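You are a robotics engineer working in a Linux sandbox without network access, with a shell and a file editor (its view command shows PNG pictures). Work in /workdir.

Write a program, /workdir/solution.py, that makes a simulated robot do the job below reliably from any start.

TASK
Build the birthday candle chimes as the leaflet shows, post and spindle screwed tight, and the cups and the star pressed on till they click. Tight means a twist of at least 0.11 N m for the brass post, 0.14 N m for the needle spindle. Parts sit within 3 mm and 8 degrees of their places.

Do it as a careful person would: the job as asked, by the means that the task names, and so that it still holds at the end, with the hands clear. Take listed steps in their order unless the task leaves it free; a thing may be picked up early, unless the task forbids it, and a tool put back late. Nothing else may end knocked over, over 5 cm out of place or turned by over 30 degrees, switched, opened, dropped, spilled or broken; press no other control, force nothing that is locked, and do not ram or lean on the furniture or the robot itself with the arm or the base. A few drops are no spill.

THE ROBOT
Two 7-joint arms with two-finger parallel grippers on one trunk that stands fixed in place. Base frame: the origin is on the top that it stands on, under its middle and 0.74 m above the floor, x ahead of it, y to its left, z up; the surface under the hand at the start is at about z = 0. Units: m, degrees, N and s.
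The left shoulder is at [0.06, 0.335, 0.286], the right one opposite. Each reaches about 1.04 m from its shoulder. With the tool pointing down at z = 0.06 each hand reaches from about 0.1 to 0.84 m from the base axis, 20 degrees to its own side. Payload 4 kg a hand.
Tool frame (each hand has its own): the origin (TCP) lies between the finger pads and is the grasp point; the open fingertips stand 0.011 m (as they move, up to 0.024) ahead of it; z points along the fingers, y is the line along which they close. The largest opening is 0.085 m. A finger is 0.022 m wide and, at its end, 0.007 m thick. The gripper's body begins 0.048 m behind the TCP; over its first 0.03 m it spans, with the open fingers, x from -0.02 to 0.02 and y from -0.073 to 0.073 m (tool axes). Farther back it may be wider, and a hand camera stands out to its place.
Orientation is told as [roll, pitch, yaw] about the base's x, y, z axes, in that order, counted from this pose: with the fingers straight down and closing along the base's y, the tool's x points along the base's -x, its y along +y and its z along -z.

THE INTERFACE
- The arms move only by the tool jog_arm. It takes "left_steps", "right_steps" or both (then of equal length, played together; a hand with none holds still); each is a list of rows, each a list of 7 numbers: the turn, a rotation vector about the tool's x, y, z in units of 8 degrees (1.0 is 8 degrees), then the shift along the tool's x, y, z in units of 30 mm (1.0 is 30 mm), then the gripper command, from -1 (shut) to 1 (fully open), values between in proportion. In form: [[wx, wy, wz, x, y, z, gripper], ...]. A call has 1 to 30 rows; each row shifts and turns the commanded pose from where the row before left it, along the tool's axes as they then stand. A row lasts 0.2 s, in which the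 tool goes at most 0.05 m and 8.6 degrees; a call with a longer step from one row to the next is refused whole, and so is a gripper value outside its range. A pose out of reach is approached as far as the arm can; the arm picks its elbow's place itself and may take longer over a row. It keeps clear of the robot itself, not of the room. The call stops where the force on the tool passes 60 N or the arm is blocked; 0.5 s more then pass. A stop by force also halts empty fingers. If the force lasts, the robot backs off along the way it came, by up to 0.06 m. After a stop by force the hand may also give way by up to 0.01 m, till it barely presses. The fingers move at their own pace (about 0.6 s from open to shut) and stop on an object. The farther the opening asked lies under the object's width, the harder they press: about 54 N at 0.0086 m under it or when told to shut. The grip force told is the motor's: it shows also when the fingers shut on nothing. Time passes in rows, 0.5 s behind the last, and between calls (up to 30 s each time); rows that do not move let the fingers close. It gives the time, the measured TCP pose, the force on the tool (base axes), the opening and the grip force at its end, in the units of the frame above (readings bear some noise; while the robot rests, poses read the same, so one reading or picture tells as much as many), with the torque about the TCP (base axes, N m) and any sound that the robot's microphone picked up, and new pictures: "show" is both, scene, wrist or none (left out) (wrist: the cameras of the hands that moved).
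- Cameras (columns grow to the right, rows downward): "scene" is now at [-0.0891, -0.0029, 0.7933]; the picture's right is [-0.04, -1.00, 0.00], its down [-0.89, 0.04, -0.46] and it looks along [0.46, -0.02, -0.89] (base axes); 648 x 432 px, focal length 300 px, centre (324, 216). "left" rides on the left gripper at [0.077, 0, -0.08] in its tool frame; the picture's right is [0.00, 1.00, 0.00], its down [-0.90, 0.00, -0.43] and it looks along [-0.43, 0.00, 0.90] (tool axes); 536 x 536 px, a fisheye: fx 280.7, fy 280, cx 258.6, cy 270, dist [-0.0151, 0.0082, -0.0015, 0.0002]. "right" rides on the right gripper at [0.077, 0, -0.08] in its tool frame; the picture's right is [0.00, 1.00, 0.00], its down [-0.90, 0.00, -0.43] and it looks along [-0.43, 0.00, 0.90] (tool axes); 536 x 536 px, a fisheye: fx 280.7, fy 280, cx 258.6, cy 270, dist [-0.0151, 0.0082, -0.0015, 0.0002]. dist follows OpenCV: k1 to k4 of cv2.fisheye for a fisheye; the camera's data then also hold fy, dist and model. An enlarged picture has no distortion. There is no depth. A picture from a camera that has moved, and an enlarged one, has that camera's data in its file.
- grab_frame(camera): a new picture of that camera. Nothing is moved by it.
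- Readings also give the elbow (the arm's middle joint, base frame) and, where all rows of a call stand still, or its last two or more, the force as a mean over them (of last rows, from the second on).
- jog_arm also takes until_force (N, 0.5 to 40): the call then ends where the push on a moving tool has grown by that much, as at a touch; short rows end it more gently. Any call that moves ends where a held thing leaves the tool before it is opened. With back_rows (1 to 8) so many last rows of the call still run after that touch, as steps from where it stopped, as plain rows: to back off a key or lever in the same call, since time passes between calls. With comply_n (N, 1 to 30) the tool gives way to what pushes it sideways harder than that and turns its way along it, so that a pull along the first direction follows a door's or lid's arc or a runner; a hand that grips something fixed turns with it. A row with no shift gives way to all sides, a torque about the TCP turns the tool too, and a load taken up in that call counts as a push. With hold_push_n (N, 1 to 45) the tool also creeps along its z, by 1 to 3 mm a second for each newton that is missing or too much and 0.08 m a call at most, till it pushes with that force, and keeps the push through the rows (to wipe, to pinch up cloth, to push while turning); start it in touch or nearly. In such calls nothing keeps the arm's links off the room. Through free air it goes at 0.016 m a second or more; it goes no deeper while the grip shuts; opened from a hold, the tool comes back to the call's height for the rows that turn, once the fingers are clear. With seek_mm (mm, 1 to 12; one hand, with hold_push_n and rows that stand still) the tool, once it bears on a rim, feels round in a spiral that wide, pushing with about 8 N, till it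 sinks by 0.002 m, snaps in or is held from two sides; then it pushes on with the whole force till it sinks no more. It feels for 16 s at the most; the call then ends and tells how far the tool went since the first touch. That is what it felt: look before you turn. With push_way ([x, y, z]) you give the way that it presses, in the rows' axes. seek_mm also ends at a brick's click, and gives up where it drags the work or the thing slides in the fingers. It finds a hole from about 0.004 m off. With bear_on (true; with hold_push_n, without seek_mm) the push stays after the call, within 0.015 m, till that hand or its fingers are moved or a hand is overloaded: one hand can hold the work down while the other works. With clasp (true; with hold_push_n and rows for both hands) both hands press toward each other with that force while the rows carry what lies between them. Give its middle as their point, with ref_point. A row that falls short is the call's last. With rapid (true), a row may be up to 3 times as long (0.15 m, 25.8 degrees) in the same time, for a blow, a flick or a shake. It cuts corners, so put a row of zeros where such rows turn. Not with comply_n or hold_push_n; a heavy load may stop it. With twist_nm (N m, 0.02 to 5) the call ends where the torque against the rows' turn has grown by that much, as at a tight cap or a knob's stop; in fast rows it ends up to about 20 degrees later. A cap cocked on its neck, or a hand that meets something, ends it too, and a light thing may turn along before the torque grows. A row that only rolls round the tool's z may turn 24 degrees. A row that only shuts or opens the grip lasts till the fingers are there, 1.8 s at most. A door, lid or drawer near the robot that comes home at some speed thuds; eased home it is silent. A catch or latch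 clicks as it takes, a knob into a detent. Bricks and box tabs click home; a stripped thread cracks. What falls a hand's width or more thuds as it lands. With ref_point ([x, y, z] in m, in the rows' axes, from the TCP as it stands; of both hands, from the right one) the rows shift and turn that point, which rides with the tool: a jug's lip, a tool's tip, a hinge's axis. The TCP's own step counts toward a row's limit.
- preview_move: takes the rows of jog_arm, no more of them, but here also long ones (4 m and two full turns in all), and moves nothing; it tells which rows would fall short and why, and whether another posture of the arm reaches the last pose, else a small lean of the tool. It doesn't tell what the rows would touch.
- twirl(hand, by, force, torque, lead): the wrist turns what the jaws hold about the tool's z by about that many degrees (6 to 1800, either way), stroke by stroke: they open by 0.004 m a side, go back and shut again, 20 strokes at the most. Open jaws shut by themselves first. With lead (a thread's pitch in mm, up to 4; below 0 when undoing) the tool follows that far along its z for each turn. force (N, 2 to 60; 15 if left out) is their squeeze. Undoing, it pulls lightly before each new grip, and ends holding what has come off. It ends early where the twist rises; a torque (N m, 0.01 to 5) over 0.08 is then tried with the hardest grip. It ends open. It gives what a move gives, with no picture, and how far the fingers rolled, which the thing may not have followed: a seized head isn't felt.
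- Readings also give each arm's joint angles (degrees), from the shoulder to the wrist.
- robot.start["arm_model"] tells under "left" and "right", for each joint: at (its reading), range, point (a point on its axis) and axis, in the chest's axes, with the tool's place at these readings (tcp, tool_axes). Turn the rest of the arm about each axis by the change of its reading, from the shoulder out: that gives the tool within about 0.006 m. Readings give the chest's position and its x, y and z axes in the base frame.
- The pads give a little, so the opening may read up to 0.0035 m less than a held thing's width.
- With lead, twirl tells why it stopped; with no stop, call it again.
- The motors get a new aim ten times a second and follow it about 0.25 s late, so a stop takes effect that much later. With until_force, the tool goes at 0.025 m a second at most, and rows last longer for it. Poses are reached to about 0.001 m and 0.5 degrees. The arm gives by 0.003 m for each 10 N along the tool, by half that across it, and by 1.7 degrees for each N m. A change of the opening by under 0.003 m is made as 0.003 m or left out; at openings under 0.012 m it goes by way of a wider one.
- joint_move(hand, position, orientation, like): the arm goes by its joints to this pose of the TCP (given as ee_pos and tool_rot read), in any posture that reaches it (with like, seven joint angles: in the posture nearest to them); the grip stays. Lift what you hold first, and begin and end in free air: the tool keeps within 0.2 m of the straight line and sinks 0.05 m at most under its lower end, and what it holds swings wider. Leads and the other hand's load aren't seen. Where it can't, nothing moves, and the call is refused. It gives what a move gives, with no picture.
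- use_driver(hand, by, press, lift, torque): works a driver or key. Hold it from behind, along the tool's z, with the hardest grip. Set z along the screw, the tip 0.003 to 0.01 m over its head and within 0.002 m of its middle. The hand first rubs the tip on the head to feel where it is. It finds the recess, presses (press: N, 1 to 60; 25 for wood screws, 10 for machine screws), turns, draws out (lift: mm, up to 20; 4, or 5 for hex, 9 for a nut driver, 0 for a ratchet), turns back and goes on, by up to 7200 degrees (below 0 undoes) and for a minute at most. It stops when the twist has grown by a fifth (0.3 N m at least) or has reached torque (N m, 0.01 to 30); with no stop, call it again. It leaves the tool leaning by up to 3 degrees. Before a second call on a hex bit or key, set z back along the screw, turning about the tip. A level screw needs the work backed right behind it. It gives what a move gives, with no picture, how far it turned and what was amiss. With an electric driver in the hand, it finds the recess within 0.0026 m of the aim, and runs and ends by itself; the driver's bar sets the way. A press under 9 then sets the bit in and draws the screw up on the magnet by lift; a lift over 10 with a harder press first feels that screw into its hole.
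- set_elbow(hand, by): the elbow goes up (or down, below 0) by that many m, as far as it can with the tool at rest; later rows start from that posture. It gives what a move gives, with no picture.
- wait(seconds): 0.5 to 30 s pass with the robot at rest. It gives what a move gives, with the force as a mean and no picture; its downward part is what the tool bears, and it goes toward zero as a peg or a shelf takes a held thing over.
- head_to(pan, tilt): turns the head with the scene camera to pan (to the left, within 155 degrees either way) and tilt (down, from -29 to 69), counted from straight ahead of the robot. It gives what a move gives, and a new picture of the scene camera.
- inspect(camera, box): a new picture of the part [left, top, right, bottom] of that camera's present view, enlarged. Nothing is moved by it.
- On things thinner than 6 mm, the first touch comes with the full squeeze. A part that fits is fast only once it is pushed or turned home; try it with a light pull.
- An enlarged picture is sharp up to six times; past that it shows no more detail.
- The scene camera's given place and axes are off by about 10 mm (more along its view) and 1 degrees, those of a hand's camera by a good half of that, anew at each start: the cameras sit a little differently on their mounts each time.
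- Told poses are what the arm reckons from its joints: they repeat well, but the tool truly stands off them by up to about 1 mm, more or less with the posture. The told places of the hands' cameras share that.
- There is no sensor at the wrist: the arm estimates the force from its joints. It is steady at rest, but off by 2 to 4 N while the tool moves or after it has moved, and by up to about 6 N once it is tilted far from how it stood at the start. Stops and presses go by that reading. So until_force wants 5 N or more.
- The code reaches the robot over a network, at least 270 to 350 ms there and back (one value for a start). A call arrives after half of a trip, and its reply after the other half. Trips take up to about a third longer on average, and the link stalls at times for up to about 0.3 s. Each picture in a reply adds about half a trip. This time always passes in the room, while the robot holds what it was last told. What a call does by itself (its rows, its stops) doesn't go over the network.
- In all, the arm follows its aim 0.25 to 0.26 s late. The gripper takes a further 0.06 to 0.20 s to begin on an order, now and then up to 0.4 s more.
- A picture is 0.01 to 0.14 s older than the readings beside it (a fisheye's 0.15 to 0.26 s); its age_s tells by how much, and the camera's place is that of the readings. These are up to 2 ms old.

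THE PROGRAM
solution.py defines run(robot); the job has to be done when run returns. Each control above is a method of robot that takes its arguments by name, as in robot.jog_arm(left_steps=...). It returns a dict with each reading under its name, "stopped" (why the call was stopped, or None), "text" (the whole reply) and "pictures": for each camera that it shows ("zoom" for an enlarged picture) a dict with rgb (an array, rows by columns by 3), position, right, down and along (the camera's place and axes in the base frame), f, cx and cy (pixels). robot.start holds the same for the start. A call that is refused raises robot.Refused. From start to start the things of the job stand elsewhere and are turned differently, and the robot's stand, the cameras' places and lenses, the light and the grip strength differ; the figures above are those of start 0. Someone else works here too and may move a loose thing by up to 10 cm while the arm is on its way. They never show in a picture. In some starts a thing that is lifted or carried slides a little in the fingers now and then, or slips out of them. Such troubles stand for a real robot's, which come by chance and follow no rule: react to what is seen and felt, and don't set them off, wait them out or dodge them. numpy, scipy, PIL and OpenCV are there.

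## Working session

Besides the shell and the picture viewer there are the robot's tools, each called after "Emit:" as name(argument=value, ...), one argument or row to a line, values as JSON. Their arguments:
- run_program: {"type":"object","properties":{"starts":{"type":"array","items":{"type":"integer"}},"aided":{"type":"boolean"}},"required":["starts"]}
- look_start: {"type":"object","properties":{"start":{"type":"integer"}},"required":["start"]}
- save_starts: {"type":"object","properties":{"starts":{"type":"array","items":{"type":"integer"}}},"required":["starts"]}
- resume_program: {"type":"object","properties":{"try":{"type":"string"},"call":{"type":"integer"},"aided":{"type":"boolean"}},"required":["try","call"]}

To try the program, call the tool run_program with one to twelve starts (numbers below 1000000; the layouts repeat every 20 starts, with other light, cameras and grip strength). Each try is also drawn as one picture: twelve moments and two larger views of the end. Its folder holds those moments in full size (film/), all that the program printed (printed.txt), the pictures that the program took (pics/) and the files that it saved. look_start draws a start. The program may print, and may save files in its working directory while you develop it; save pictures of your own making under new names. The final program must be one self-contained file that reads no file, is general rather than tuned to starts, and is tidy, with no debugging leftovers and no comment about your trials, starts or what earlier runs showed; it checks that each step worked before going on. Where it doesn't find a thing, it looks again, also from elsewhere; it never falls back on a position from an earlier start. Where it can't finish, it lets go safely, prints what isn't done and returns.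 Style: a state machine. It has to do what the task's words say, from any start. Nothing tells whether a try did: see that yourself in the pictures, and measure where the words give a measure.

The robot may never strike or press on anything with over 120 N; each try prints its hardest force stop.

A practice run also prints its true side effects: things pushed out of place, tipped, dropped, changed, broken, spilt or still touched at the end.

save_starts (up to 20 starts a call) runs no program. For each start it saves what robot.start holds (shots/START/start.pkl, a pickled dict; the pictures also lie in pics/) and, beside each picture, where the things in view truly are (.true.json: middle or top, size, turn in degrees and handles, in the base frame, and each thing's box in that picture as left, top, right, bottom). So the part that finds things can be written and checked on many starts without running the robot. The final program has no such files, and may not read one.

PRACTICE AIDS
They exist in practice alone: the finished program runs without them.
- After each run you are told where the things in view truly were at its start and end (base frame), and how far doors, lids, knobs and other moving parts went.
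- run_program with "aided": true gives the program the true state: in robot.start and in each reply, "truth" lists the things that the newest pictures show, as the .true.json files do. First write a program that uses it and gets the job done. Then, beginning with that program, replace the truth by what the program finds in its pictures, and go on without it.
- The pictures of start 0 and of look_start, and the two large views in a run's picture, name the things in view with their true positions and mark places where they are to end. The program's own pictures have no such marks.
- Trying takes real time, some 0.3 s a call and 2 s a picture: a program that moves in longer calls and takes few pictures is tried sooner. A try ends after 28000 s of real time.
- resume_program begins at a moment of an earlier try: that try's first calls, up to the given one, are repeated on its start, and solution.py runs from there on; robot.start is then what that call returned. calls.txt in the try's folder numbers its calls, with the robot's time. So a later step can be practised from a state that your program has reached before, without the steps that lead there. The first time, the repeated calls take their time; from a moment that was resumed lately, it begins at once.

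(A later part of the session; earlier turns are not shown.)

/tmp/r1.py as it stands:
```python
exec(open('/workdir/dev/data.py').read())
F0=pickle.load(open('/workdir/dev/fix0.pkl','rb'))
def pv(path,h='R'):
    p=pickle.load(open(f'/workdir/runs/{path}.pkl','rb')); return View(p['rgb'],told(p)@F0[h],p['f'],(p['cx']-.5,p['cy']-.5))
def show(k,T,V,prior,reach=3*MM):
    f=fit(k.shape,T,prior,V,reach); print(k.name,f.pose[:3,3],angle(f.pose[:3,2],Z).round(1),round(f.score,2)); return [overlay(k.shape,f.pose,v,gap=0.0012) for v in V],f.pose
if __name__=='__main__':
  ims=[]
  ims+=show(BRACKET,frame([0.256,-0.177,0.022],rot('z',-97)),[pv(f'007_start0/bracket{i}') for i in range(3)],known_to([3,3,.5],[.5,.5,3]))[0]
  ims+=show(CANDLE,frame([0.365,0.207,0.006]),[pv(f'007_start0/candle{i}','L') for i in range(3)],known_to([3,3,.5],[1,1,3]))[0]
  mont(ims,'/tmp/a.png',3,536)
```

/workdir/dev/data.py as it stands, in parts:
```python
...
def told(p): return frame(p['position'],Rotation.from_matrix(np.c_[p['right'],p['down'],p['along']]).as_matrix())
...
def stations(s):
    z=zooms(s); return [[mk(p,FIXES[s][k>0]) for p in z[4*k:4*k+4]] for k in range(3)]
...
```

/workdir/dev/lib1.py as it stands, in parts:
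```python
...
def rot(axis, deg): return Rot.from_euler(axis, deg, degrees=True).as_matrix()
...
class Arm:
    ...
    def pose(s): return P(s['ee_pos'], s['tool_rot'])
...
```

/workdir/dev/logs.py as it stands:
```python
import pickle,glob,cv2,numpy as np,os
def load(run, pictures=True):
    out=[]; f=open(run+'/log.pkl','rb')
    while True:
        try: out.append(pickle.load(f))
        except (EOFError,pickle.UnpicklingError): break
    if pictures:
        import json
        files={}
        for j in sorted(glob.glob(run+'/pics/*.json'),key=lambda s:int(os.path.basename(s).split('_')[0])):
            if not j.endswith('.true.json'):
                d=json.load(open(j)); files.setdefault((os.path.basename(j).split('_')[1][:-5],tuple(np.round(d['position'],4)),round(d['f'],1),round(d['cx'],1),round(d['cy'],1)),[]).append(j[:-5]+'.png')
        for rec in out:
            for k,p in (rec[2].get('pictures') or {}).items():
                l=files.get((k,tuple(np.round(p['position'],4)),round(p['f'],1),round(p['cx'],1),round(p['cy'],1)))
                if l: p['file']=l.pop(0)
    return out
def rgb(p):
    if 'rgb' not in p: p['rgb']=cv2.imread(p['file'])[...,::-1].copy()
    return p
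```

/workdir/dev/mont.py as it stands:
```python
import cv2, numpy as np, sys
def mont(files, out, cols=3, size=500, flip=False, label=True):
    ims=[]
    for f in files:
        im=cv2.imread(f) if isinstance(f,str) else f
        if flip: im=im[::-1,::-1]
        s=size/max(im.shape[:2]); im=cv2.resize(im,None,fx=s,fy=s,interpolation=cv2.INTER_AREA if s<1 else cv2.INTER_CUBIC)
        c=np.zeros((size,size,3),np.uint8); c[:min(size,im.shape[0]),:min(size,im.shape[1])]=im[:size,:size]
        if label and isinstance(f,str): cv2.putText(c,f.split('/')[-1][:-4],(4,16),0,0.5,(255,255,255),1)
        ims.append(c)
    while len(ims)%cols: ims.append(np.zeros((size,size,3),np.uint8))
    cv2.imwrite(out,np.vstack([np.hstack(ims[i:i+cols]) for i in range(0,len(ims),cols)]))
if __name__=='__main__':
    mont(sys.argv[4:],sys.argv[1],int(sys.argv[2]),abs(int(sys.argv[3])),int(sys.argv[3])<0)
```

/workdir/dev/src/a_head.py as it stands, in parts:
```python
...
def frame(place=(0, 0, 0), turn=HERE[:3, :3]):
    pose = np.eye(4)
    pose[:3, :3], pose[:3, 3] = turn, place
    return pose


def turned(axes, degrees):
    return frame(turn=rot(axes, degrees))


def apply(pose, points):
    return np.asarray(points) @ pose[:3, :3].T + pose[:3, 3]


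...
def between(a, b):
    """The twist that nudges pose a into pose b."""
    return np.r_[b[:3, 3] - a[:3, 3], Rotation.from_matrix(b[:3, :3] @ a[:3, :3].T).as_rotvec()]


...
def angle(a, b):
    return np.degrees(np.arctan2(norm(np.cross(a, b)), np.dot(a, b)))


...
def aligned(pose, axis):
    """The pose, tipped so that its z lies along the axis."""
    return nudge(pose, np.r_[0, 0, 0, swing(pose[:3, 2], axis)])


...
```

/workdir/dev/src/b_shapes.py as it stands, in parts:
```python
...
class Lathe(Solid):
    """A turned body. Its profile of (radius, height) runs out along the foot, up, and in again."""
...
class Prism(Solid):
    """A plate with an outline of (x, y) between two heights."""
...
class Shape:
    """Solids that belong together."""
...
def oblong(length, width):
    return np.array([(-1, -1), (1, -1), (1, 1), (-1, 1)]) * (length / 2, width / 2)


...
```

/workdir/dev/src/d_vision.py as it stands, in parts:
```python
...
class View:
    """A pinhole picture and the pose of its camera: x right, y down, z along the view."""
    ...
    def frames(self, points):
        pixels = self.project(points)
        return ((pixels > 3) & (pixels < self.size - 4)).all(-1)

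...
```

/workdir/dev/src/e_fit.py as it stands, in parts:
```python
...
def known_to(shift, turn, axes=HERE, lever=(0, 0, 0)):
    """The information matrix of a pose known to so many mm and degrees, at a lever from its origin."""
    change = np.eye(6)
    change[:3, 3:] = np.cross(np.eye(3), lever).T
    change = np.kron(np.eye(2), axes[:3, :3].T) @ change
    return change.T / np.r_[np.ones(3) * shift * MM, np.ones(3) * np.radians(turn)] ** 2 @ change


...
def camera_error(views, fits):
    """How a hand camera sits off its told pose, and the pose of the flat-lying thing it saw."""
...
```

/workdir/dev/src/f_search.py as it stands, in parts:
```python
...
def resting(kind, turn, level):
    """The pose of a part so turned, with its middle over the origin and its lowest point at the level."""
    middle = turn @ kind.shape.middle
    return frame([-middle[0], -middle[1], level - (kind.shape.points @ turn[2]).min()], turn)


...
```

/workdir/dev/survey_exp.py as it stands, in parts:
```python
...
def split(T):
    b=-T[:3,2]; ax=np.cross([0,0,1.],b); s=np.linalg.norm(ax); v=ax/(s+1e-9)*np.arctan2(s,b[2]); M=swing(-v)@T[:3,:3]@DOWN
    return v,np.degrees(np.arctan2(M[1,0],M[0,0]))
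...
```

View /tmp/a.png

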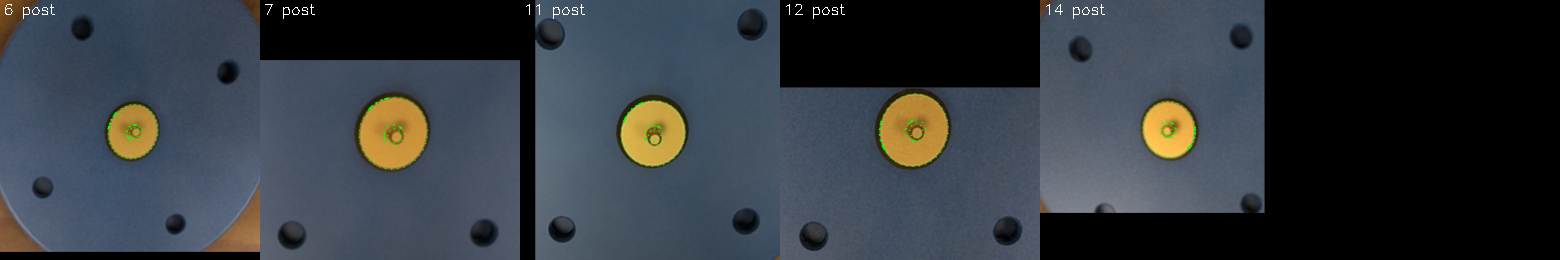

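```bash
cd /workdir; cat > /tmp/r0.py <<'E'
exec(open('/workdir/dev/data.py').read())
F0={}
for h in 'LR':
    P=[pickle.load(open(f'/workdir/runs/007_start0/{h}cal{i}.pkl','rb')) for i in range(8)]
    e=HERE; B=frame([0.216,0.05,0],rot('z',171))
    for r in (16,3):
        V=[View(p['rgb'],told(p)@e,p['f'],(p['cx']-.5,p['cy']-.5)) for p in P]; F=[fit(BASE.shape,B,known_to(10,1),[v],r*MM) for v in V]
        d,B=camera_error(V,F); e=e@d
    F0[h]=e; print(between(HERE,e))
pickle.dump(F0,open('/workdir/dev/fix0.pkl','wb'))
E
python /tmp/r0.py && python /tmp/r1.py
```

```text
[-0.     0.001  0.001 -0.002 -0.002 -0.012]
[ 0.    -0.001 -0.     0.006 -0.007  0.007]
bracket [ 0.256 -0.177  0.022] 0.2 0.58
candle [0.367 0.209 0.006] 0.2 0.46
```

View /tmp/a.png

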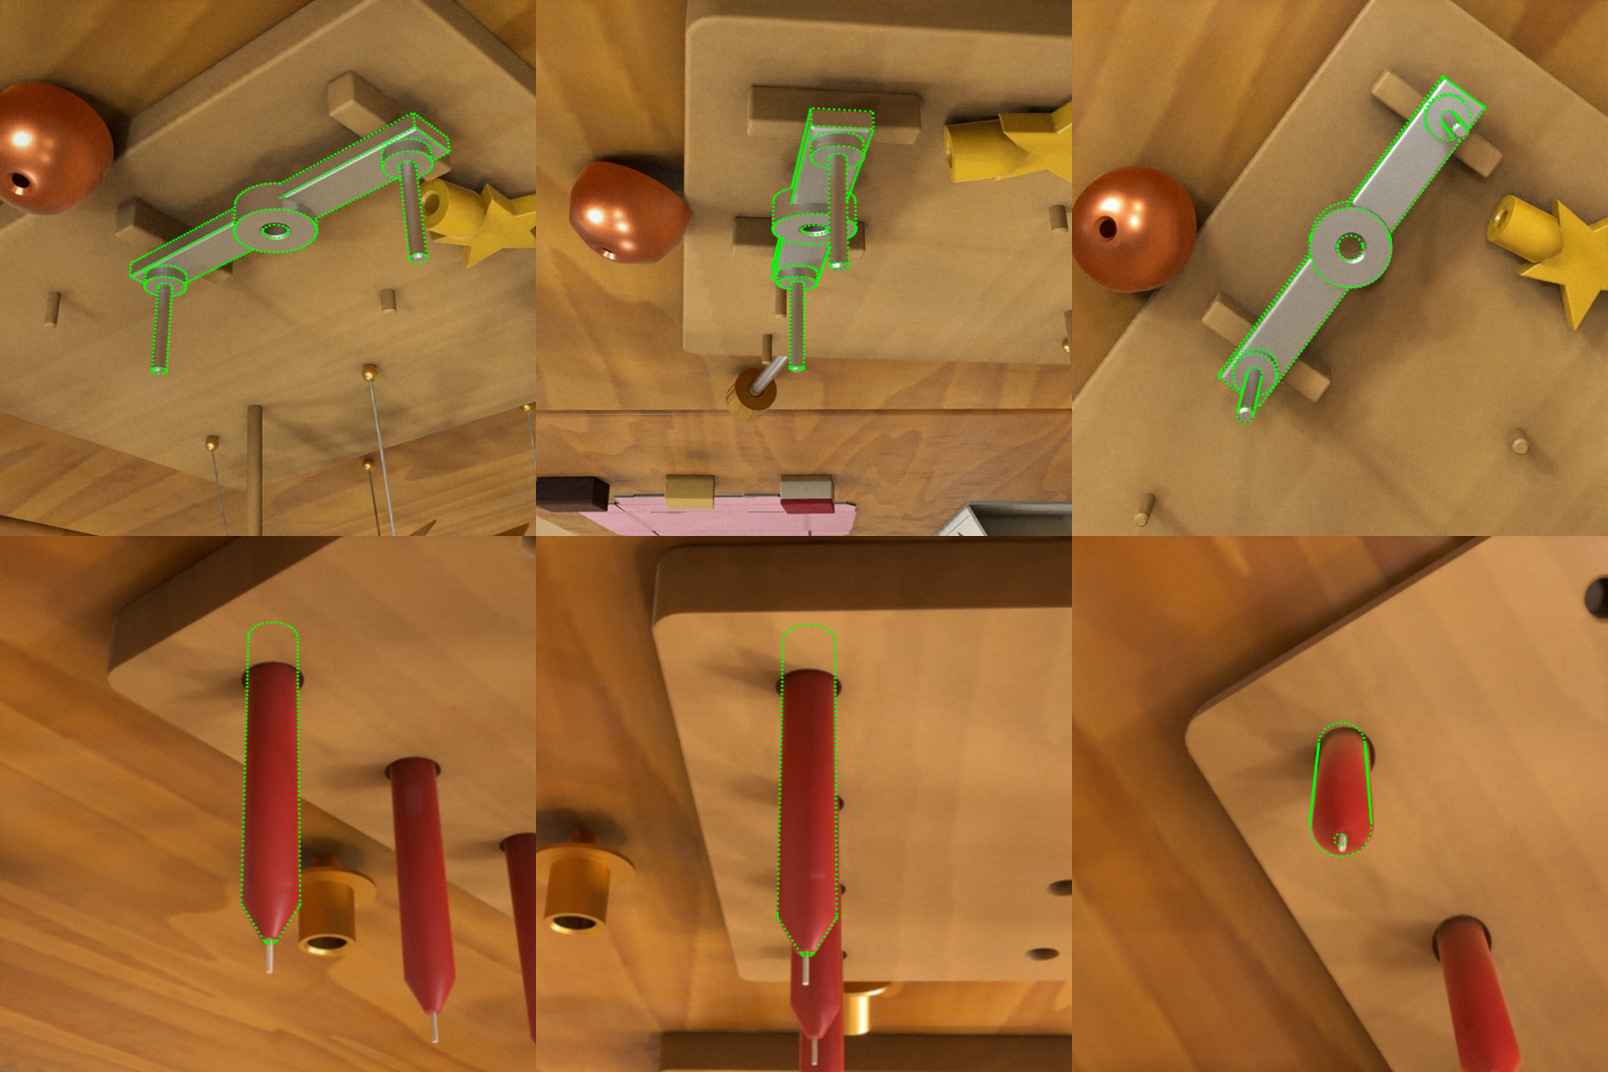

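```bash
cd /workdir; cat > /tmp/r2.py <<'E'
exec(open('/tmp/r1.py').read().split("if __name__")[0])
R=pickle.load(open('/workdir/dev/true_poses.pkl','rb'))
def survey_cases(k,n,flat=lambda t:t['tilt']==0):
    out=[]
    for s in R:
        for name,p,sc,t,_ in R[s]:
            if name==k.name and flat(t) and len(out)<n and sc>0.5:
                c=np.array(t['centre']); j=int(np.argmin([abs(c[1]-y) for y in (0.42,0,-0.43)])); V=[v for v in stations(s)[j] if v.frames(apply(p,k.shape.points)).any()]
                if t['tilt']==0: p=aligned(p,Z); p[2,3]=t['foot_top_z'][0]
                out.append((p,V,known_to([2,2,.2],[.2,.2,2]) if t['tilt']==0 else known_to([2,2,.3],[1,1,2],lever=p[:3,:3]@k.shape.middle))); break
    return out
def tune(make,x,cases,steps=(0.5,0.25)):
    x=dict(x); cases=[[fit(make(**x),p,pr,V,2*MM).pose,V,pr,p] for p,V,pr in cases]
    def score(x):
        sh=make(**x); return np.mean([fit(sh,p,pr,V,FINE).score for p,V,pr,_ in cases])
    best=score(x); print('start',round(best,3))
    for st in steps:
        for key in x:
            for d in (st,-st):
                moved=False
                while True:
                    y={**x,key:x[key]+d}; sc=score(y)
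                    if sc>best+0.001: best,x,moved=sc,y,True
                    else: break
                if moved: break
        print(st,round(best,3),x,flush=True)
which=sys.argv[1]
if which=='a':
    def br(L,W,z0,z1,rb,zb,rh,rc,zc,rp,zp): return Shape(Prism(oblong(L,W),z0,z1),Lathe([(0,1),(rh,1),(rh,0),(rb,0),(rb,zb),(rh,zb),(rh,1.1),(0,1.1)]),*(Lathe([(0,4),(rc,4),(rc,zc),(rp,zc),(rp,zp),(0,zp)],pin) for pin in PINS))
    C=survey_cases(BRACKET,5)+[(frame([0.256,-0.177,0.022],rot('z',-97)),[pv(f'007_start0/bracket{i}')],known_to([3,3,.3],[.3,.3,2])) for i in range(3)]
    tune(br,dict(L=103,W=13,z0=.5,z1=4.2,rb=11,zb=8,rh=3.4,rc=6,zc=8,rp=2,zp=33.5),C)
else:
    def be(r0,z1,r2,z2,r3,z3,r4,z4,rh): return Shape(Lathe([(0,0),(r0,0),(r0,z1),(r2,z2),(r3,z3),(r4,z4),(rh,z4-1),(rh,5),(0,5)]))
    C=survey_cases(BELL,8); 
    b=[pv(f'007_start0/bell{i}') for i in range(3)]
    T=max([fit(BELL.shape,frame([0.468,-0.134,0.016])@turned('yz',[23,y])@at(0,0,-10),known_to(3,12),b) for y in range(0,360,90)],key=lambda f:f.score); print(T.score,apply(T.pose,BELL.shape.middle))
    C+=[(T.pose,[v],known_to([1,1,.4],1)) for v in b]
    tune(be,dict(r0=18,z1=8,r2=16.6,z2=12.6,r3=13,z3=17,r4=3.7,z4=20,rh=2.4),C)
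    def sp(r,h,rn,z1,z2): return Shape(Lathe([(0,0),(r,0),(r,h),(rn,h),(rn,z1),(.5,z2),(0,z2)]))
    b=[pv(f'011_start0/sp{i}') for i in range(4)]
    T=max([fit(SPINDLE.shape,frame([0.234,-0.419,0])@resting(SPINDLE,rot('yz',[97,y]),0),known_to(4,8),b,6*MM) for y in range(0,360,15)],key=lambda f:f.score); print(T.score,apply(T.pose,SPINDLE.shape.middle),angle(T.pose[:3,2],Z))
    tune(sp,dict(r=11,h=20,rn=2.5,z1=84,z2=88),[(T.pose,[v],known_to([1,1,.3],.5)) for v in b])
E
export OMP_NUM_THREADS=1; python /tmp/r2.py a > /tmp/ra.txt & python /tmp/r2.py b; wait; cat /tmp/ra.txt
```

```text
0.750850795076052 [ 0.468 -0.134  0.016]
start 0.811
0.5 0.853 {'r0': 18, 'z1': 8, 'r2': 16.6, 'z2': 12.6, 'r3': 12.0, 'z3': 17, 'r4': 2.7, 'z4': 19.0, 'rh': 2.9}
0.25 0.854 {'r0': 18, 'z1': 8, 'r2': 16.6, 'z2': 12.6, 'r3': 12.0, 'z3': 17, 'r4': 2.7, 'z4': 19.25, 'rh': 2.9}
0.547153198487268 [ 0.234 -0.422  0.008] 96.61754077238112
start 0.595
0.5 0.61 {'r': 11.5, 'h': 19.5, 'rn': 2.5, 'z1': 84, 'z2': 88}
0.25 0.639 {'r': 11.25, 'h': 19.25, 'rn': 2.5, 'z1': 84, 'z2': 87.75}
start 0.614
0.5 0.648 {'L': 103.5, 'W': 13.5, 'z0': 0.5, 'z1': 4.7, 'rb': 11, 'zb': 8, 'rh': 3.9, 'rc': 6, 'zc': 8, 'rp': 2, 'zp': 33.5}
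0.25 0.658 {'L': 103.5, 'W': 13.5, 'z0': 0.5, 'z1': 4.45, 'rb': 11, 'zb': 8, 'rh': 4.15, 'rc': 6, 'zc': 8.25, 'rp': 2, 'zp': 33.25}
```

```bash
cd /workdir; cut -c1-230 runs/015_start0/printed.txt | tail -32; echo; grep -h -i "snap\|stopped" runs/0{10,16,17}_start0/printed.txt | cut -c1-260 | head -12
```

```text
   truth steel bell bracket [0.22, 0.048, 0.123] -98.0 0 [0.106, 0.14]
   truth needle spindle [0.22, 0.047, 0.158] -44.0 0 [0.114, 0.202]
grip 664.3 [0.2289, 0.0455, 0.1416] [-0.1, -29.9, 170.3] F [-0.5, 0.8, -1.4] T [0.27, 0.1, -0.23] w 0.0216 53.5 
(array([-0.24, -0.23]), array([-0.4,  1.4, -1.1]))
nut 1 (array([0.07, 0.07]), array([-0.7, -0.3, -1.6])) 0.0216 []
nut 2 (array([-0.05, -0.03]), array([-1.1,  3.1, -0.8])) 0.0216 []
nut 3 (array([-0.07, -0.08]), array([-1.9, -0.2, -0.9])) 0.0216 []
   truth blue chime base [0.22, 0.047, 0.019] 172.0 0 [0.0, 0.038]
   truth steel bell bracket [0.22, 0.048, 0.123] -100.0 0 [0.106, 0.14]
   truth needle spindle [0.22, 0.047, 0.158] -55.0 0 [0.114, 0.202]
nut 4 (array([ 0.  , -0.01]), array([-1.2, -0.5, -0.6])) 0.0216 []
nut 5 (array([0.13, 0.15]), array([-0.5,  2.7, -0.7])) 0.0216 []
nut 6 (array([0.31, 0.35]), array([0.8, 4.7, 0.1])) 0.0216 []
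   truth blue chime base [0.22, 0.047, 0.019] 172.0 0 [0.0, 0.038]
   truth steel bell bracket [0.22, 0.047, 0.123] -100.0 0 [0.106, 0.14]
   truth needle spindle [0.22, 0.047, 0.158] -63.0 0 [0.114, 0.202]
nut 7 (array([0.33, 0.37]), array([ 0.2,  5.4, -0.9])) 0.022 []
nut 8 (array([0.22, 0.24]), array([ 0.5,  2.5, -0.3])) 0.022 []
nut 9 (array([0.22, 0.25]), array([0.5, 4.5, 0.1])) 0.022 []
   truth blue chime base [0.22, 0.047, 0.019] 172.0 0 [0.0, 0.038]
   truth steel bell bracket [0.22, 0.047, 0.123] -100.0 0 [0.106, 0.14]
   truth needle spindle [0.22, 0.047, 0.158] -65.0 0 [0.114, 0.202]
nut 10 (array([0.29, 0.3 ]), array([-0.2,  1.9,  0.3])) 0.0216 []
nut 11 (array([0.38, 0.43]), array([2.9, 4.2, 0.5])) 0.0216 []
nut 12 (array([0.33, 0.37]), array([3.5, 1.8, 0.5])) 0.0216 []
   truth blue chime base [0.22, 0.047, 0.019] 172.0 0 [0.0, 0.038]
   truth steel bell bracket [0.22, 0.048, 0.123] -100.0 0 [0.106, 0.14]
   truth needle spindle [0.22, 0.047, 0.158] -66.0 0 [0.114, 0.202]
(array([0.11, 0.13]), array([0.7, 1.8, 0.3]))
   truth blue chime base [0.22, 0.047, 0.019] 172.0 0 [0.0, 0.038]
   truth steel bell bracket [0.22, 0.048, 0.123] -100.0 0 [0.106, 0.14]
   truth needle spindle [0.22, 0.047, 0.158] -66.0 0 [0.114, 0.202]

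tw 114.2 [0.2161, 0.05, 0.1052] [-0.1, 0.2, 138.1] F [1.6, 0.1, -0.9] T [0.0, 0.12, -0.05] w 0.0324 0.0 fingers rolled: 17.0 | strokes: 2 | stopped: the twist at the wrist rose to the torque asked for
touch 143.5 [0.2661, 0.0869, 0.054] [0.2, -0.1, -143.7] F [1.9, -0.1, 1.3] T [0.14, 0.05, -0.01] w 0.02 53.0 stopped in row 21 (left hand): the force on the tool changed by as much as was asked; the commanded pose now lies on the row's line, as far along as th
push 30 158.3 [0.2664, 0.087, 0.0508] [0.2, -0.1, -143.6] F [-1.0, 2.7, 28.4] T [0.42, 0.12, -0.05] w 0.02 53.4 heard: snap
pull 163.6 [0.2663, 0.0872, 0.0507] [0.1, 0.0, -143.6] F [-0.6, -2.2, -0.1] T [0.31, -0.09, 0.07] w 0.02 53.3 stopped in row 2 (left hand): the force on the tool changed by as much as was asked; the commanded pose now lies on the row's line, as far along as th
touch 190.5 [0.2647, 0.0865, 0.0958] [-0.2, 0.0, -143.8] F [2.6, -0.8, 0.6] T [0.14, 0.37, -0.13] w 0.0128 17.4 stopped in row 30 (left hand): the force on the tool changed by as much as was asked; the commanded pose now lies on the row's line, as far along as
touch 221.8 [0.2154, 0.0494, 0.1299] [0.1, -0.3, 81.1] F [0.0, -0.4, -0.6] T [-0.09, -0.23, 0.0] w 0.022 54.0 stopped in row 30 (right hand): the force on the tool changed by as much as was asked; the commanded pose now lies on the row's line, as far along as 
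touch 677.6 [0.2129, -0.0031, 0.1359] [0.2, -22.0, 81.8] F [0.5, 1.7, 0.5] T [-0.06, 0.05, 0.03] w 0.0356 15.9 stopped in row 17 (right hand): the force on the tool changed by as much as was asked; the commanded pose now lies on the row's line, as far along as
touch 729.8 [0.2194, 0.0475, 0.2218] [0.1, 0.2, -8.2] F [0.0, 1.9, -1.0] T [-0.33, 0.04, 0.01] w 0.016 52.8 stopped in row 17 (right hand): the force on the tool changed by as much as was asked; the commanded pose now lies on the row's line, as far along as th
touch 660.1 [0.2196, 0.0474, 0.2216] [0.0, 0.0, 172.3] F [-0.3, 1.9, 0.1] T [-0.26, -0.03, 0.07] w 0.016 53.6 stopped in row 16 (right hand): the force on the tool changed by as much as was asked; the commanded pose now lies on the row's line, as far along as 
touch 701.1 [0.2387, 0.0451, 0.2312] [0.6, -59.1, 171.1] F [-0.3, -1.9, 0.9] T [0.1, 0.09, -0.34] w 0.0236 19.5 stopped in row 7 (right hand): the force on the tool changed by as much as was asked; the commanded pose now lies on the row's line, as far along as
push 10 720.0 [0.2198, 0.0471, 0.2595] [-0.1, -0.1, 82.2] F [-2.4, 0.8, 9.4] T [-0.55, -0.09, -0.1] w 0.006 52.5 heard: snap
```

```bash
cd /workdir; ls; ls dev dev/src; wc -l dev/src/*.py; cat dev/src/a_head.py dev/src/b_shapes.py dev/src/c_parts.py
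```

```text
dev
layouts.txt
pics
runs
shots
solution.py
start0
dev:
cal0.py
data.py
fix0.pkl
fixes.pkl
geo.py
geo2.py
geo3.py
lib0.py
lib1.py
logs.py
models1.py
mont.py
recorder.py
shapefit.py
src
survey_exp.py
true_poses.pkl
v0.py

dev/src:
a_head.py
b_shapes.py
c_parts.py
d_vision.py
e_fit.py
f_search.py
   89 dev/src/a_head.py
  149 dev/src/b_shapes.py
   85 dev/src/c_parts.py
   68 dev/src/d_vision.py
   95 dev/src/e_fit.py
  139 dev/src/f_search.py
  625 total
"""Builds the birthday candle chimes.

The hand cameras find each part by matching its outline. A planner picks a grasp that is clear of
the surroundings both where the part lies and where it goes. A state machine works through the
leaflet's steps and checks each of them before it goes on.

Poses are 4 x 4 matrices in the base frame, in metres. Shapes are written in millimetres, with z
up from the part's foot.
"""
import functools
import itertools
import math
from collections import namedtuple
from dataclasses import dataclass

import cv2
import numpy as np
from numpy.linalg import inv, norm
from scipy.optimize import least_squares
from scipy.spatial.transform import Rotation

MM = 0.001
X, Y, Z = np.eye(3)
HERE = np.eye(4)


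# Poses

def rot(axes, degrees):
    return Rotation.from_euler(axes, degrees, degrees=True).as_matrix()


def frame(place=(0, 0, 0), turn=HERE[:3, :3]):
    pose = np.eye(4)
    pose[:3, :3], pose[:3, 3] = turn, place
    return pose


def turned(axes, degrees):
    return frame(turn=rot(axes, degrees))


def apply(pose, points):
    return np.asarray(points) @ pose[:3, :3].T + pose[:3, 3]


def unit(vectors):
    return vectors / (norm(vectors, axis=-1, keepdims=True) + 1e-12)


def raised(pose, height):
    return frame(height * Z) @ pose


def nudge(pose, twist):
    """The pose shifted and turned about its own origin, along the axes it is given in."""
    return frame(pose[:3, 3] + twist[:3], Rotation.from_rotvec(twist[3:]).as_matrix() @ pose[:3, :3])


def between(a, b):
    """The twist that nudges pose a into pose b."""
    return np.r_[b[:3, 3] - a[:3, 3], Rotation.from_matrix(b[:3, :3] @ a[:3, :3].T).as_rotvec()]


def wrap(degrees, period=360):
    return (degrees + period / 2) % period - period / 2


def heading(vector):
    return np.degrees(np.arctan2(vector[1], vector[0]))


def angle(a, b):
    return np.degrees(np.arctan2(norm(np.cross(a, b)), np.dot(a, b)))


def swing(a, b):
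    """The least turn, as a rotation vector, that takes direction a to direction b."""
    return unit(np.cross(a, b)) * np.radians(angle(a, b))


def aligned(pose, axis):
    """The pose, tipped so that its z lies along the axis."""
    return nudge(pose, np.r_[0, 0, 0, swing(pose[:3, 2], axis)])


def ring(radius, degrees):
    turn = np.radians(degrees)
    return np.c_[radius * np.cos(turn), radius * np.sin(turn)]


# Shapes

def along_lines(starts, ends, gap):
    """Points about a gap apart on the lines, and the direction of the line at each."""
    counts = np.ceil(norm(ends - starts, axis=1) / gap).astype(int)
    line = np.repeat(np.arange(len(counts)), counts)
    share = (np.arange(len(line)) - (np.cumsum(counts) - counts)[line] + 0.5) / counts[line]
    spans = (ends - starts)[line]
    return starts[line] + share[:, None] * spans, unit(spans)


def on_circles(radii, heights, gap):
    """Points about a gap apart on circles about z, their outward directions and their circles."""
    counts = np.where(radii > 0, np.clip(2 * np.pi * radii / gap, 8, 240), 0).astype(int)
    circle = np.repeat(np.arange(len(counts)), counts)
    turn = 2 * np.pi * (np.arange(len(circle)) - (np.cumsum(counts) - counts)[circle]) / counts[circle]
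    outward = np.c_[np.cos(turn), np.sin(turn), 0 * turn]
    return outward * radii[circle, None] + heights[circle, None] * Z, outward, circle


def through_box(points, eye, low, high):
    """Where the sight lines from the points to the eye enter and leave a box, and their directions."""
    ways = unit(eye - points) + 1e-12
    a, b = (low - points) / ways, (high - points) / ways
    near = np.maximum(np.minimum(a, b).max(-1), 0.4 * MM)
    far = np.minimum(np.maximum(a, b).min(-1), norm(eye - points, axis=-1))
    return near, far, ways


class Solid:
    """A body made from a flat outline. It lies between the corners low and high of its own frame."""
    CELL = 0.2 * MM

    def __init__(self, outline, pose, low, high):
        self.pose, self.back, self.low, self.high = pose, inv(pose), low, high
        self.corner = outline.min(0) - 4 * self.CELL
        cells = (outline - self.corner) / self.CELL
        mask = np.zeros((cells.max(0)[::-1] + 5).astype(int), np.uint8)
        cv2.fillPoly(mask, [np.round(cells * 16).astype(np.int32)], 1, shift=4)
        self.mask = cv2.erode(mask, np.ones((3, 3), np.uint8)) > 0

    def in_outline(self, a, b):
        column = np.clip((a - self.corner[0]) / self.CELL + 0.5, 0, self.mask.shape[1] - 1)
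        row = np.clip((b - self.corner[1]) / self.CELL + 0.5, 0, self.mask.shape[0] - 1)
        return self.mask[row.astype(int), column.astype(int)]

    def hides(self, points, eye):
        points = apply(self.back, points)
        near, far, ways = through_box(points, apply(self.back, eye), self.low, self.high)
        hit = far > near
        if hit.any():
            near, depth = near[hit, None], (far - near)[hit, None]
            steps = near + depth * np.linspace(0.01, 0.99, int(np.clip(depth.max() / MM, 3, 40)))
            hit[hit] = self.inside(points[hit, None] + steps[..., None] * ways[hit, None]).any(1)
        return hit


class Lathe(Solid):
    """A turned body. Its profile of (radius, height) runs out along the foot, up, and in again."""

    def __init__(self, profile, pose=HERE):
        self.profile = np.array(profile) * MM
        (_, bottom), (radius, top) = self.profile.min(0), self.profile.max(0)
        outline = np.vstack([self.profile, self.profile[::-1] * [-1, 1]])
        super().__init__(outline, pose, np.array([-radius, -radius, bottom]), np.array([radius, radius, top]))
        self.normals = unit(np.diff(self.profile, axis=0))[:, ::-1] * [1, -1]
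        self.sharp = (self.normals[1:] * self.normals[:-1]).sum(1) < np.cos(np.radians(33))

    def inside(self, points):
        return self.in_outline(np.hypot(points[..., 0], points[..., 1]), points[..., 2])

    def edges(self, eye, gap):
        points, outward, circle = on_circles(*self.profile[1:-1].T, gap)
        sight = np.c_[((eye - points) * outward).sum(1), eye[2] - points[:, 2]]
        before, after = ((sight * self.normals[circle + k]).sum(1) > 0 for k in (0, 1))
        shown = np.where(self.sharp[circle], before | after, before != after)
        level = (self.profile[:-1] * self.normals).sum(1) - self.normals[:, 1] * eye[2]
        cosine = level / (self.normals[:, 0] * np.hypot(eye[0], eye[1]) + 1e-12)
        sides = np.tile(np.flatnonzero(np.abs(cosine) < 1), 2)
        turn = heading(eye) + np.degrees(np.arccos(cosine[sides])) * np.repeat([-1, 1], len(sides) // 2)
        ends = (np.c_[ring(self.profile[k, 0], turn), self.profile[k, 1]] for k in (sides, sides + 1))
        flanks, ways = along_lines(*ends, gap)
        return np.vstack([points[shown], flanks]), np.vstack([np.cross(Z, outward[shown]), ways])

    def surface(self, gap):
        section = np.vstack([self.profile, along_lines(self.profile[:-1], self.profile[1:], gap)[0]])
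        return on_circles(*section.T, gap)[0]


class Prism(Solid):
    """A plate with an outline of (x, y) between two heights."""

    def __init__(self, outline, bottom, top, pose=HERE):
        outline = np.array(outline) * MM
        super().__init__(outline, pose, np.r_[outline.min(0), bottom * MM], np.r_[outline.max(0), top * MM])
        lower, upper = (np.c_[outline, np.full(len(outline), z * MM)] for z in (bottom, top))
        lines = [(upper, np.roll(upper, 1, 0))]
        if top - bottom > 1:
            lines += [(lower, np.roll(lower, 1, 0)), (lower, upper)]
        self.starts, self.ends = map(np.vstack, zip(*lines))

    def inside(self, points):
        return self.in_outline(points[..., 0], points[..., 1]) & (
            np.abs(2 * points[..., 2] - self.low[2] - self.high[2]) < self.high[2] - self.low[2] - self.CELL)

    def edges(self, eye, gap):
        return along_lines(self.starts, self.ends, gap)

    def surface(self, gap):
        x, y = np.mgrid[self.low[0] + gap / 2:self.high[0]:gap, self.low[1] + gap / 2:self.high[1]:gap]
        x, y = x[self.in_outline(x, y)], y[self.in_outline(x, y)]
        faces = [np.c_[x, y, np.full(len(x), z)] for z in (self.low[2], self.high[2])]
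        return np.vstack([self.starts, self.edges(None, gap)[0], *faces])


class Shape:
    """Solids that belong together."""

    def __init__(self, *solids):
        self.solids = solids
        self.points = np.vstack([apply(solid.pose, solid.surface(4 * MM)) for solid in solids])
        self.middle = (self.points.min(0) + self.points.max(0)) / 2
        self.radius = norm(self.points - self.middle, axis=1).max()

    def hides(self, points, eye):
        hidden = np.zeros(len(points), bool)
        for solid in self.solids:
            hidden[~hidden] = solid.hides(points[~hidden], eye)
        return hidden

    def edges(self, eye, gap):
        """Points on the outlines and creases that the eye sees, and the edge's direction at each."""
        found = []
        for solid in self.solids:
            points, ways = solid.edges(apply(solid.back, eye), gap)
            found.append((apply(solid.pose, points), ways @ solid.pose[:3, :3].T))
        points, ways = map(np.vstack, zip(*found))
        seen = ~self.hides(points, eye)
        return points[seen], ways[seen]


def oblong(length, width):
    return np.array([(-1, -1), (1, -1), (1, 1), (-1, 1)]) * (length / 2, width / 2)


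def at(x, y, z=0):
    return frame(np.array([x, y, z]) * MM)


# The parts

Grip = namedtuple("Grip", "low high width squeeze turns", defaults=[range(0, 360, 15)])
Grip.__doc__ = "The stretch of a part's axis that the pads close on, its width there and the opening to ask, in mm."


@dataclass(eq=False)
class Kind:
    name: str
    shape: Shape
    tints: tuple
    rests: tuple = ((0, 0),)  # roll and pitch of the ways it may lie, the usual ones first
    usual: int = 1
    period: float = 0  # the turn about z after which it looks the same; 0 for a turned part
    levels: tuple = (0, 12, 22)  # heights that it may lie on
    grip: Grip = None


BRASS, COPPER, RED, WHITE, BLUE = range(5)
HOLES = [at(*place) for place in ring(60, [45, 135, 225, 315])]
PINS = [at(44, 0), at(-44, 0)]
VANE = [(7, -2.1), (58.3, -17.2), (64.4, 0), (58.3, 17.2), (7, 2.1)]
STRIKER = [(0, 0), (1.3, 0.3), (2.2, 1.3), (2.5, 2.5), (2.2, 3.7), (1.3, 4.7), (0, 5)]

BASE = Kind("base", Shape(
    Lathe([(0, 0), (85, 0), (85, 20.5), (84.6, 21.6), (83.5, 22), (0, 22)]),
    Lathe([(0, 22), (14, 22), (14, 26), (3, 26), (3, 37), (2, 38), (0, 38)]),
    *(Lathe([(0, 21.9), (6, 22), (0, 22.1)], hole) for hole in HOLES)),
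    (BLUE,), period=90, levels=(0,))
POST = Kind("post", Shape(
    Lathe([(0, 0), (11, 0), (11, 18), (6.5, 18), (6.5, 67), (11, 67), (11, 80), (3, 80), (3, 96), (2, 97), (0, 97)])),
    (BRASS,), ((0, 0), (0, 90)), grip=Grip(67, 80, 22, 19))
CUP = Kind("cup", Shape(
    Lathe([(0, 0), (3.7, 0), (5, 1.3), (5, 12), (18, 12), (18, 13.5), (10, 13.5), (10, 33), (8.3, 33), (7, 31.7),
           (7, 14), (0, 14)])),
    (BRASS,), ((0, 0), (0, 41), (0, 112), (0, 180)), 2, grip=Grip(14, 33, 20, 17))
CANDLE = Kind("candle", Shape(
    Lathe([(0, 0), (6.5, 0), (6.5, 74), (1.2, 82.7), (0, 83)])),
    (RED,), ((0, 0), (0, 90)), levels=(0, 6, 12, 22), grip=Grip(48, 74, 13, 10))
BRACKET = Kind("bracket", Shape(
    Prism(oblong(104, 14), 0, 4.4),
    Lathe([(0, 1), (3.4, 1), (3.4, 0), (11, 0), (11, 8), (3.4, 8), (3.4, 1.1), (0, 1.1)]),
    *(Lathe([(0, 4.4), (6, 4.4), (6, 8), (2, 8), (2, 33.5), (0, 33.5)], pin) for pin in PINS)),
    (WHITE,), ((0, 0), (110, 0)), period=180, grip=Grip(0, 8, 22, 19, (0, 180)))
SPINDLE = Kind("spindle", Shape(
    Lathe([(0, 0), (11, 0), (11, 20), (2.5, 20), (2.5, 84), (0.5, 88), (0, 88)])),
    (BRASS, WHITE), ((0, 97), (0, 0)), grip=Grip(0, 20, 22, 18))
BELL = Kind("bell", Shape(
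    Lathe([(0, 0), (18, 0), (18, 8), (16.6, 12.6), (14, 16.5), (9, 19), (3.7, 20), (2.4, 19), (2.4, 5), (0, 5)])),
    (COPPER,), ((0, 0), (0, 24), (0, 165)), 2, grip=Grip(0, 8, 36, 33))
WHEEL = Kind("wheel", Shape(
    Lathe([(0, 52), (8, 52), (8, 86.5), (2.5, 86.5), (2.5, 94), (0, 94)]),
    *(Prism(VANE, -0.3, 0.3, at(0, 0, 61.5) @ turned("xz", [25, turn])) for turn in range(0, 360, 45)),
    *(Lathe(STRIKER, at(*place)) for place in ring(63, [45, 135, 225, 315]))),
    (BRASS,), ((0, 0), (0, 125)), period=90, levels=(0, 12, 18, 22), grip=Grip(70, 86, 16, 13))
STAR = Kind("star", Shape(
    Prism(ring(np.tile([20, 9], 5), range(90, 450, 36)) + (0, 27.8), -2.8, 2.8, turned("x", 90)),
    Lathe([(0, 9), (2.6, 9), (2.6, 0), (7, 0), (7, 14), (4, 20), (0, 20)])),
    (BRASS,), ((97, 0),), period=180, grip=Grip(10.5, 12.7, 23.6, 19, (90, 270)))

BOARD = Kind("board", Shape(
    Prism(oblong(270, 225), 0, 12, at(65, 77.5)),
    *(Prism(oblong(8, 40), 12, 22, at(x, 0)) for x in (-37, 37)),
    *(Lathe([(0, 12), (2.5, 12), (2.5, top), (0, top)], at(x, y))
      for x, y, top in [(-45, 155, 22), (20, 75, 20), (100, 0, 26), (165, 0, 26), (120, 115, 92)])), ())
RACK = Kind("rack", Shape(
    Prism(oblong(240, 150), 0, 22, at(0, -40)),
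    *(Lathe([(0, 21.9), (5.7, 22), (0, 22.1)], at(x, -80)) for x in (-90, -30, 30, 90))), ())


@dataclass(eq=False)
class Thing:
    kind: Kind
    pose: np.ndarray
    information: np.ndarray = None

    @property
    def middle(self):
        return apply(self.pose, self.kind.shape.middle)

    @property
    def points(self):
        return apply(self.pose, self.kind.shape.points)
```

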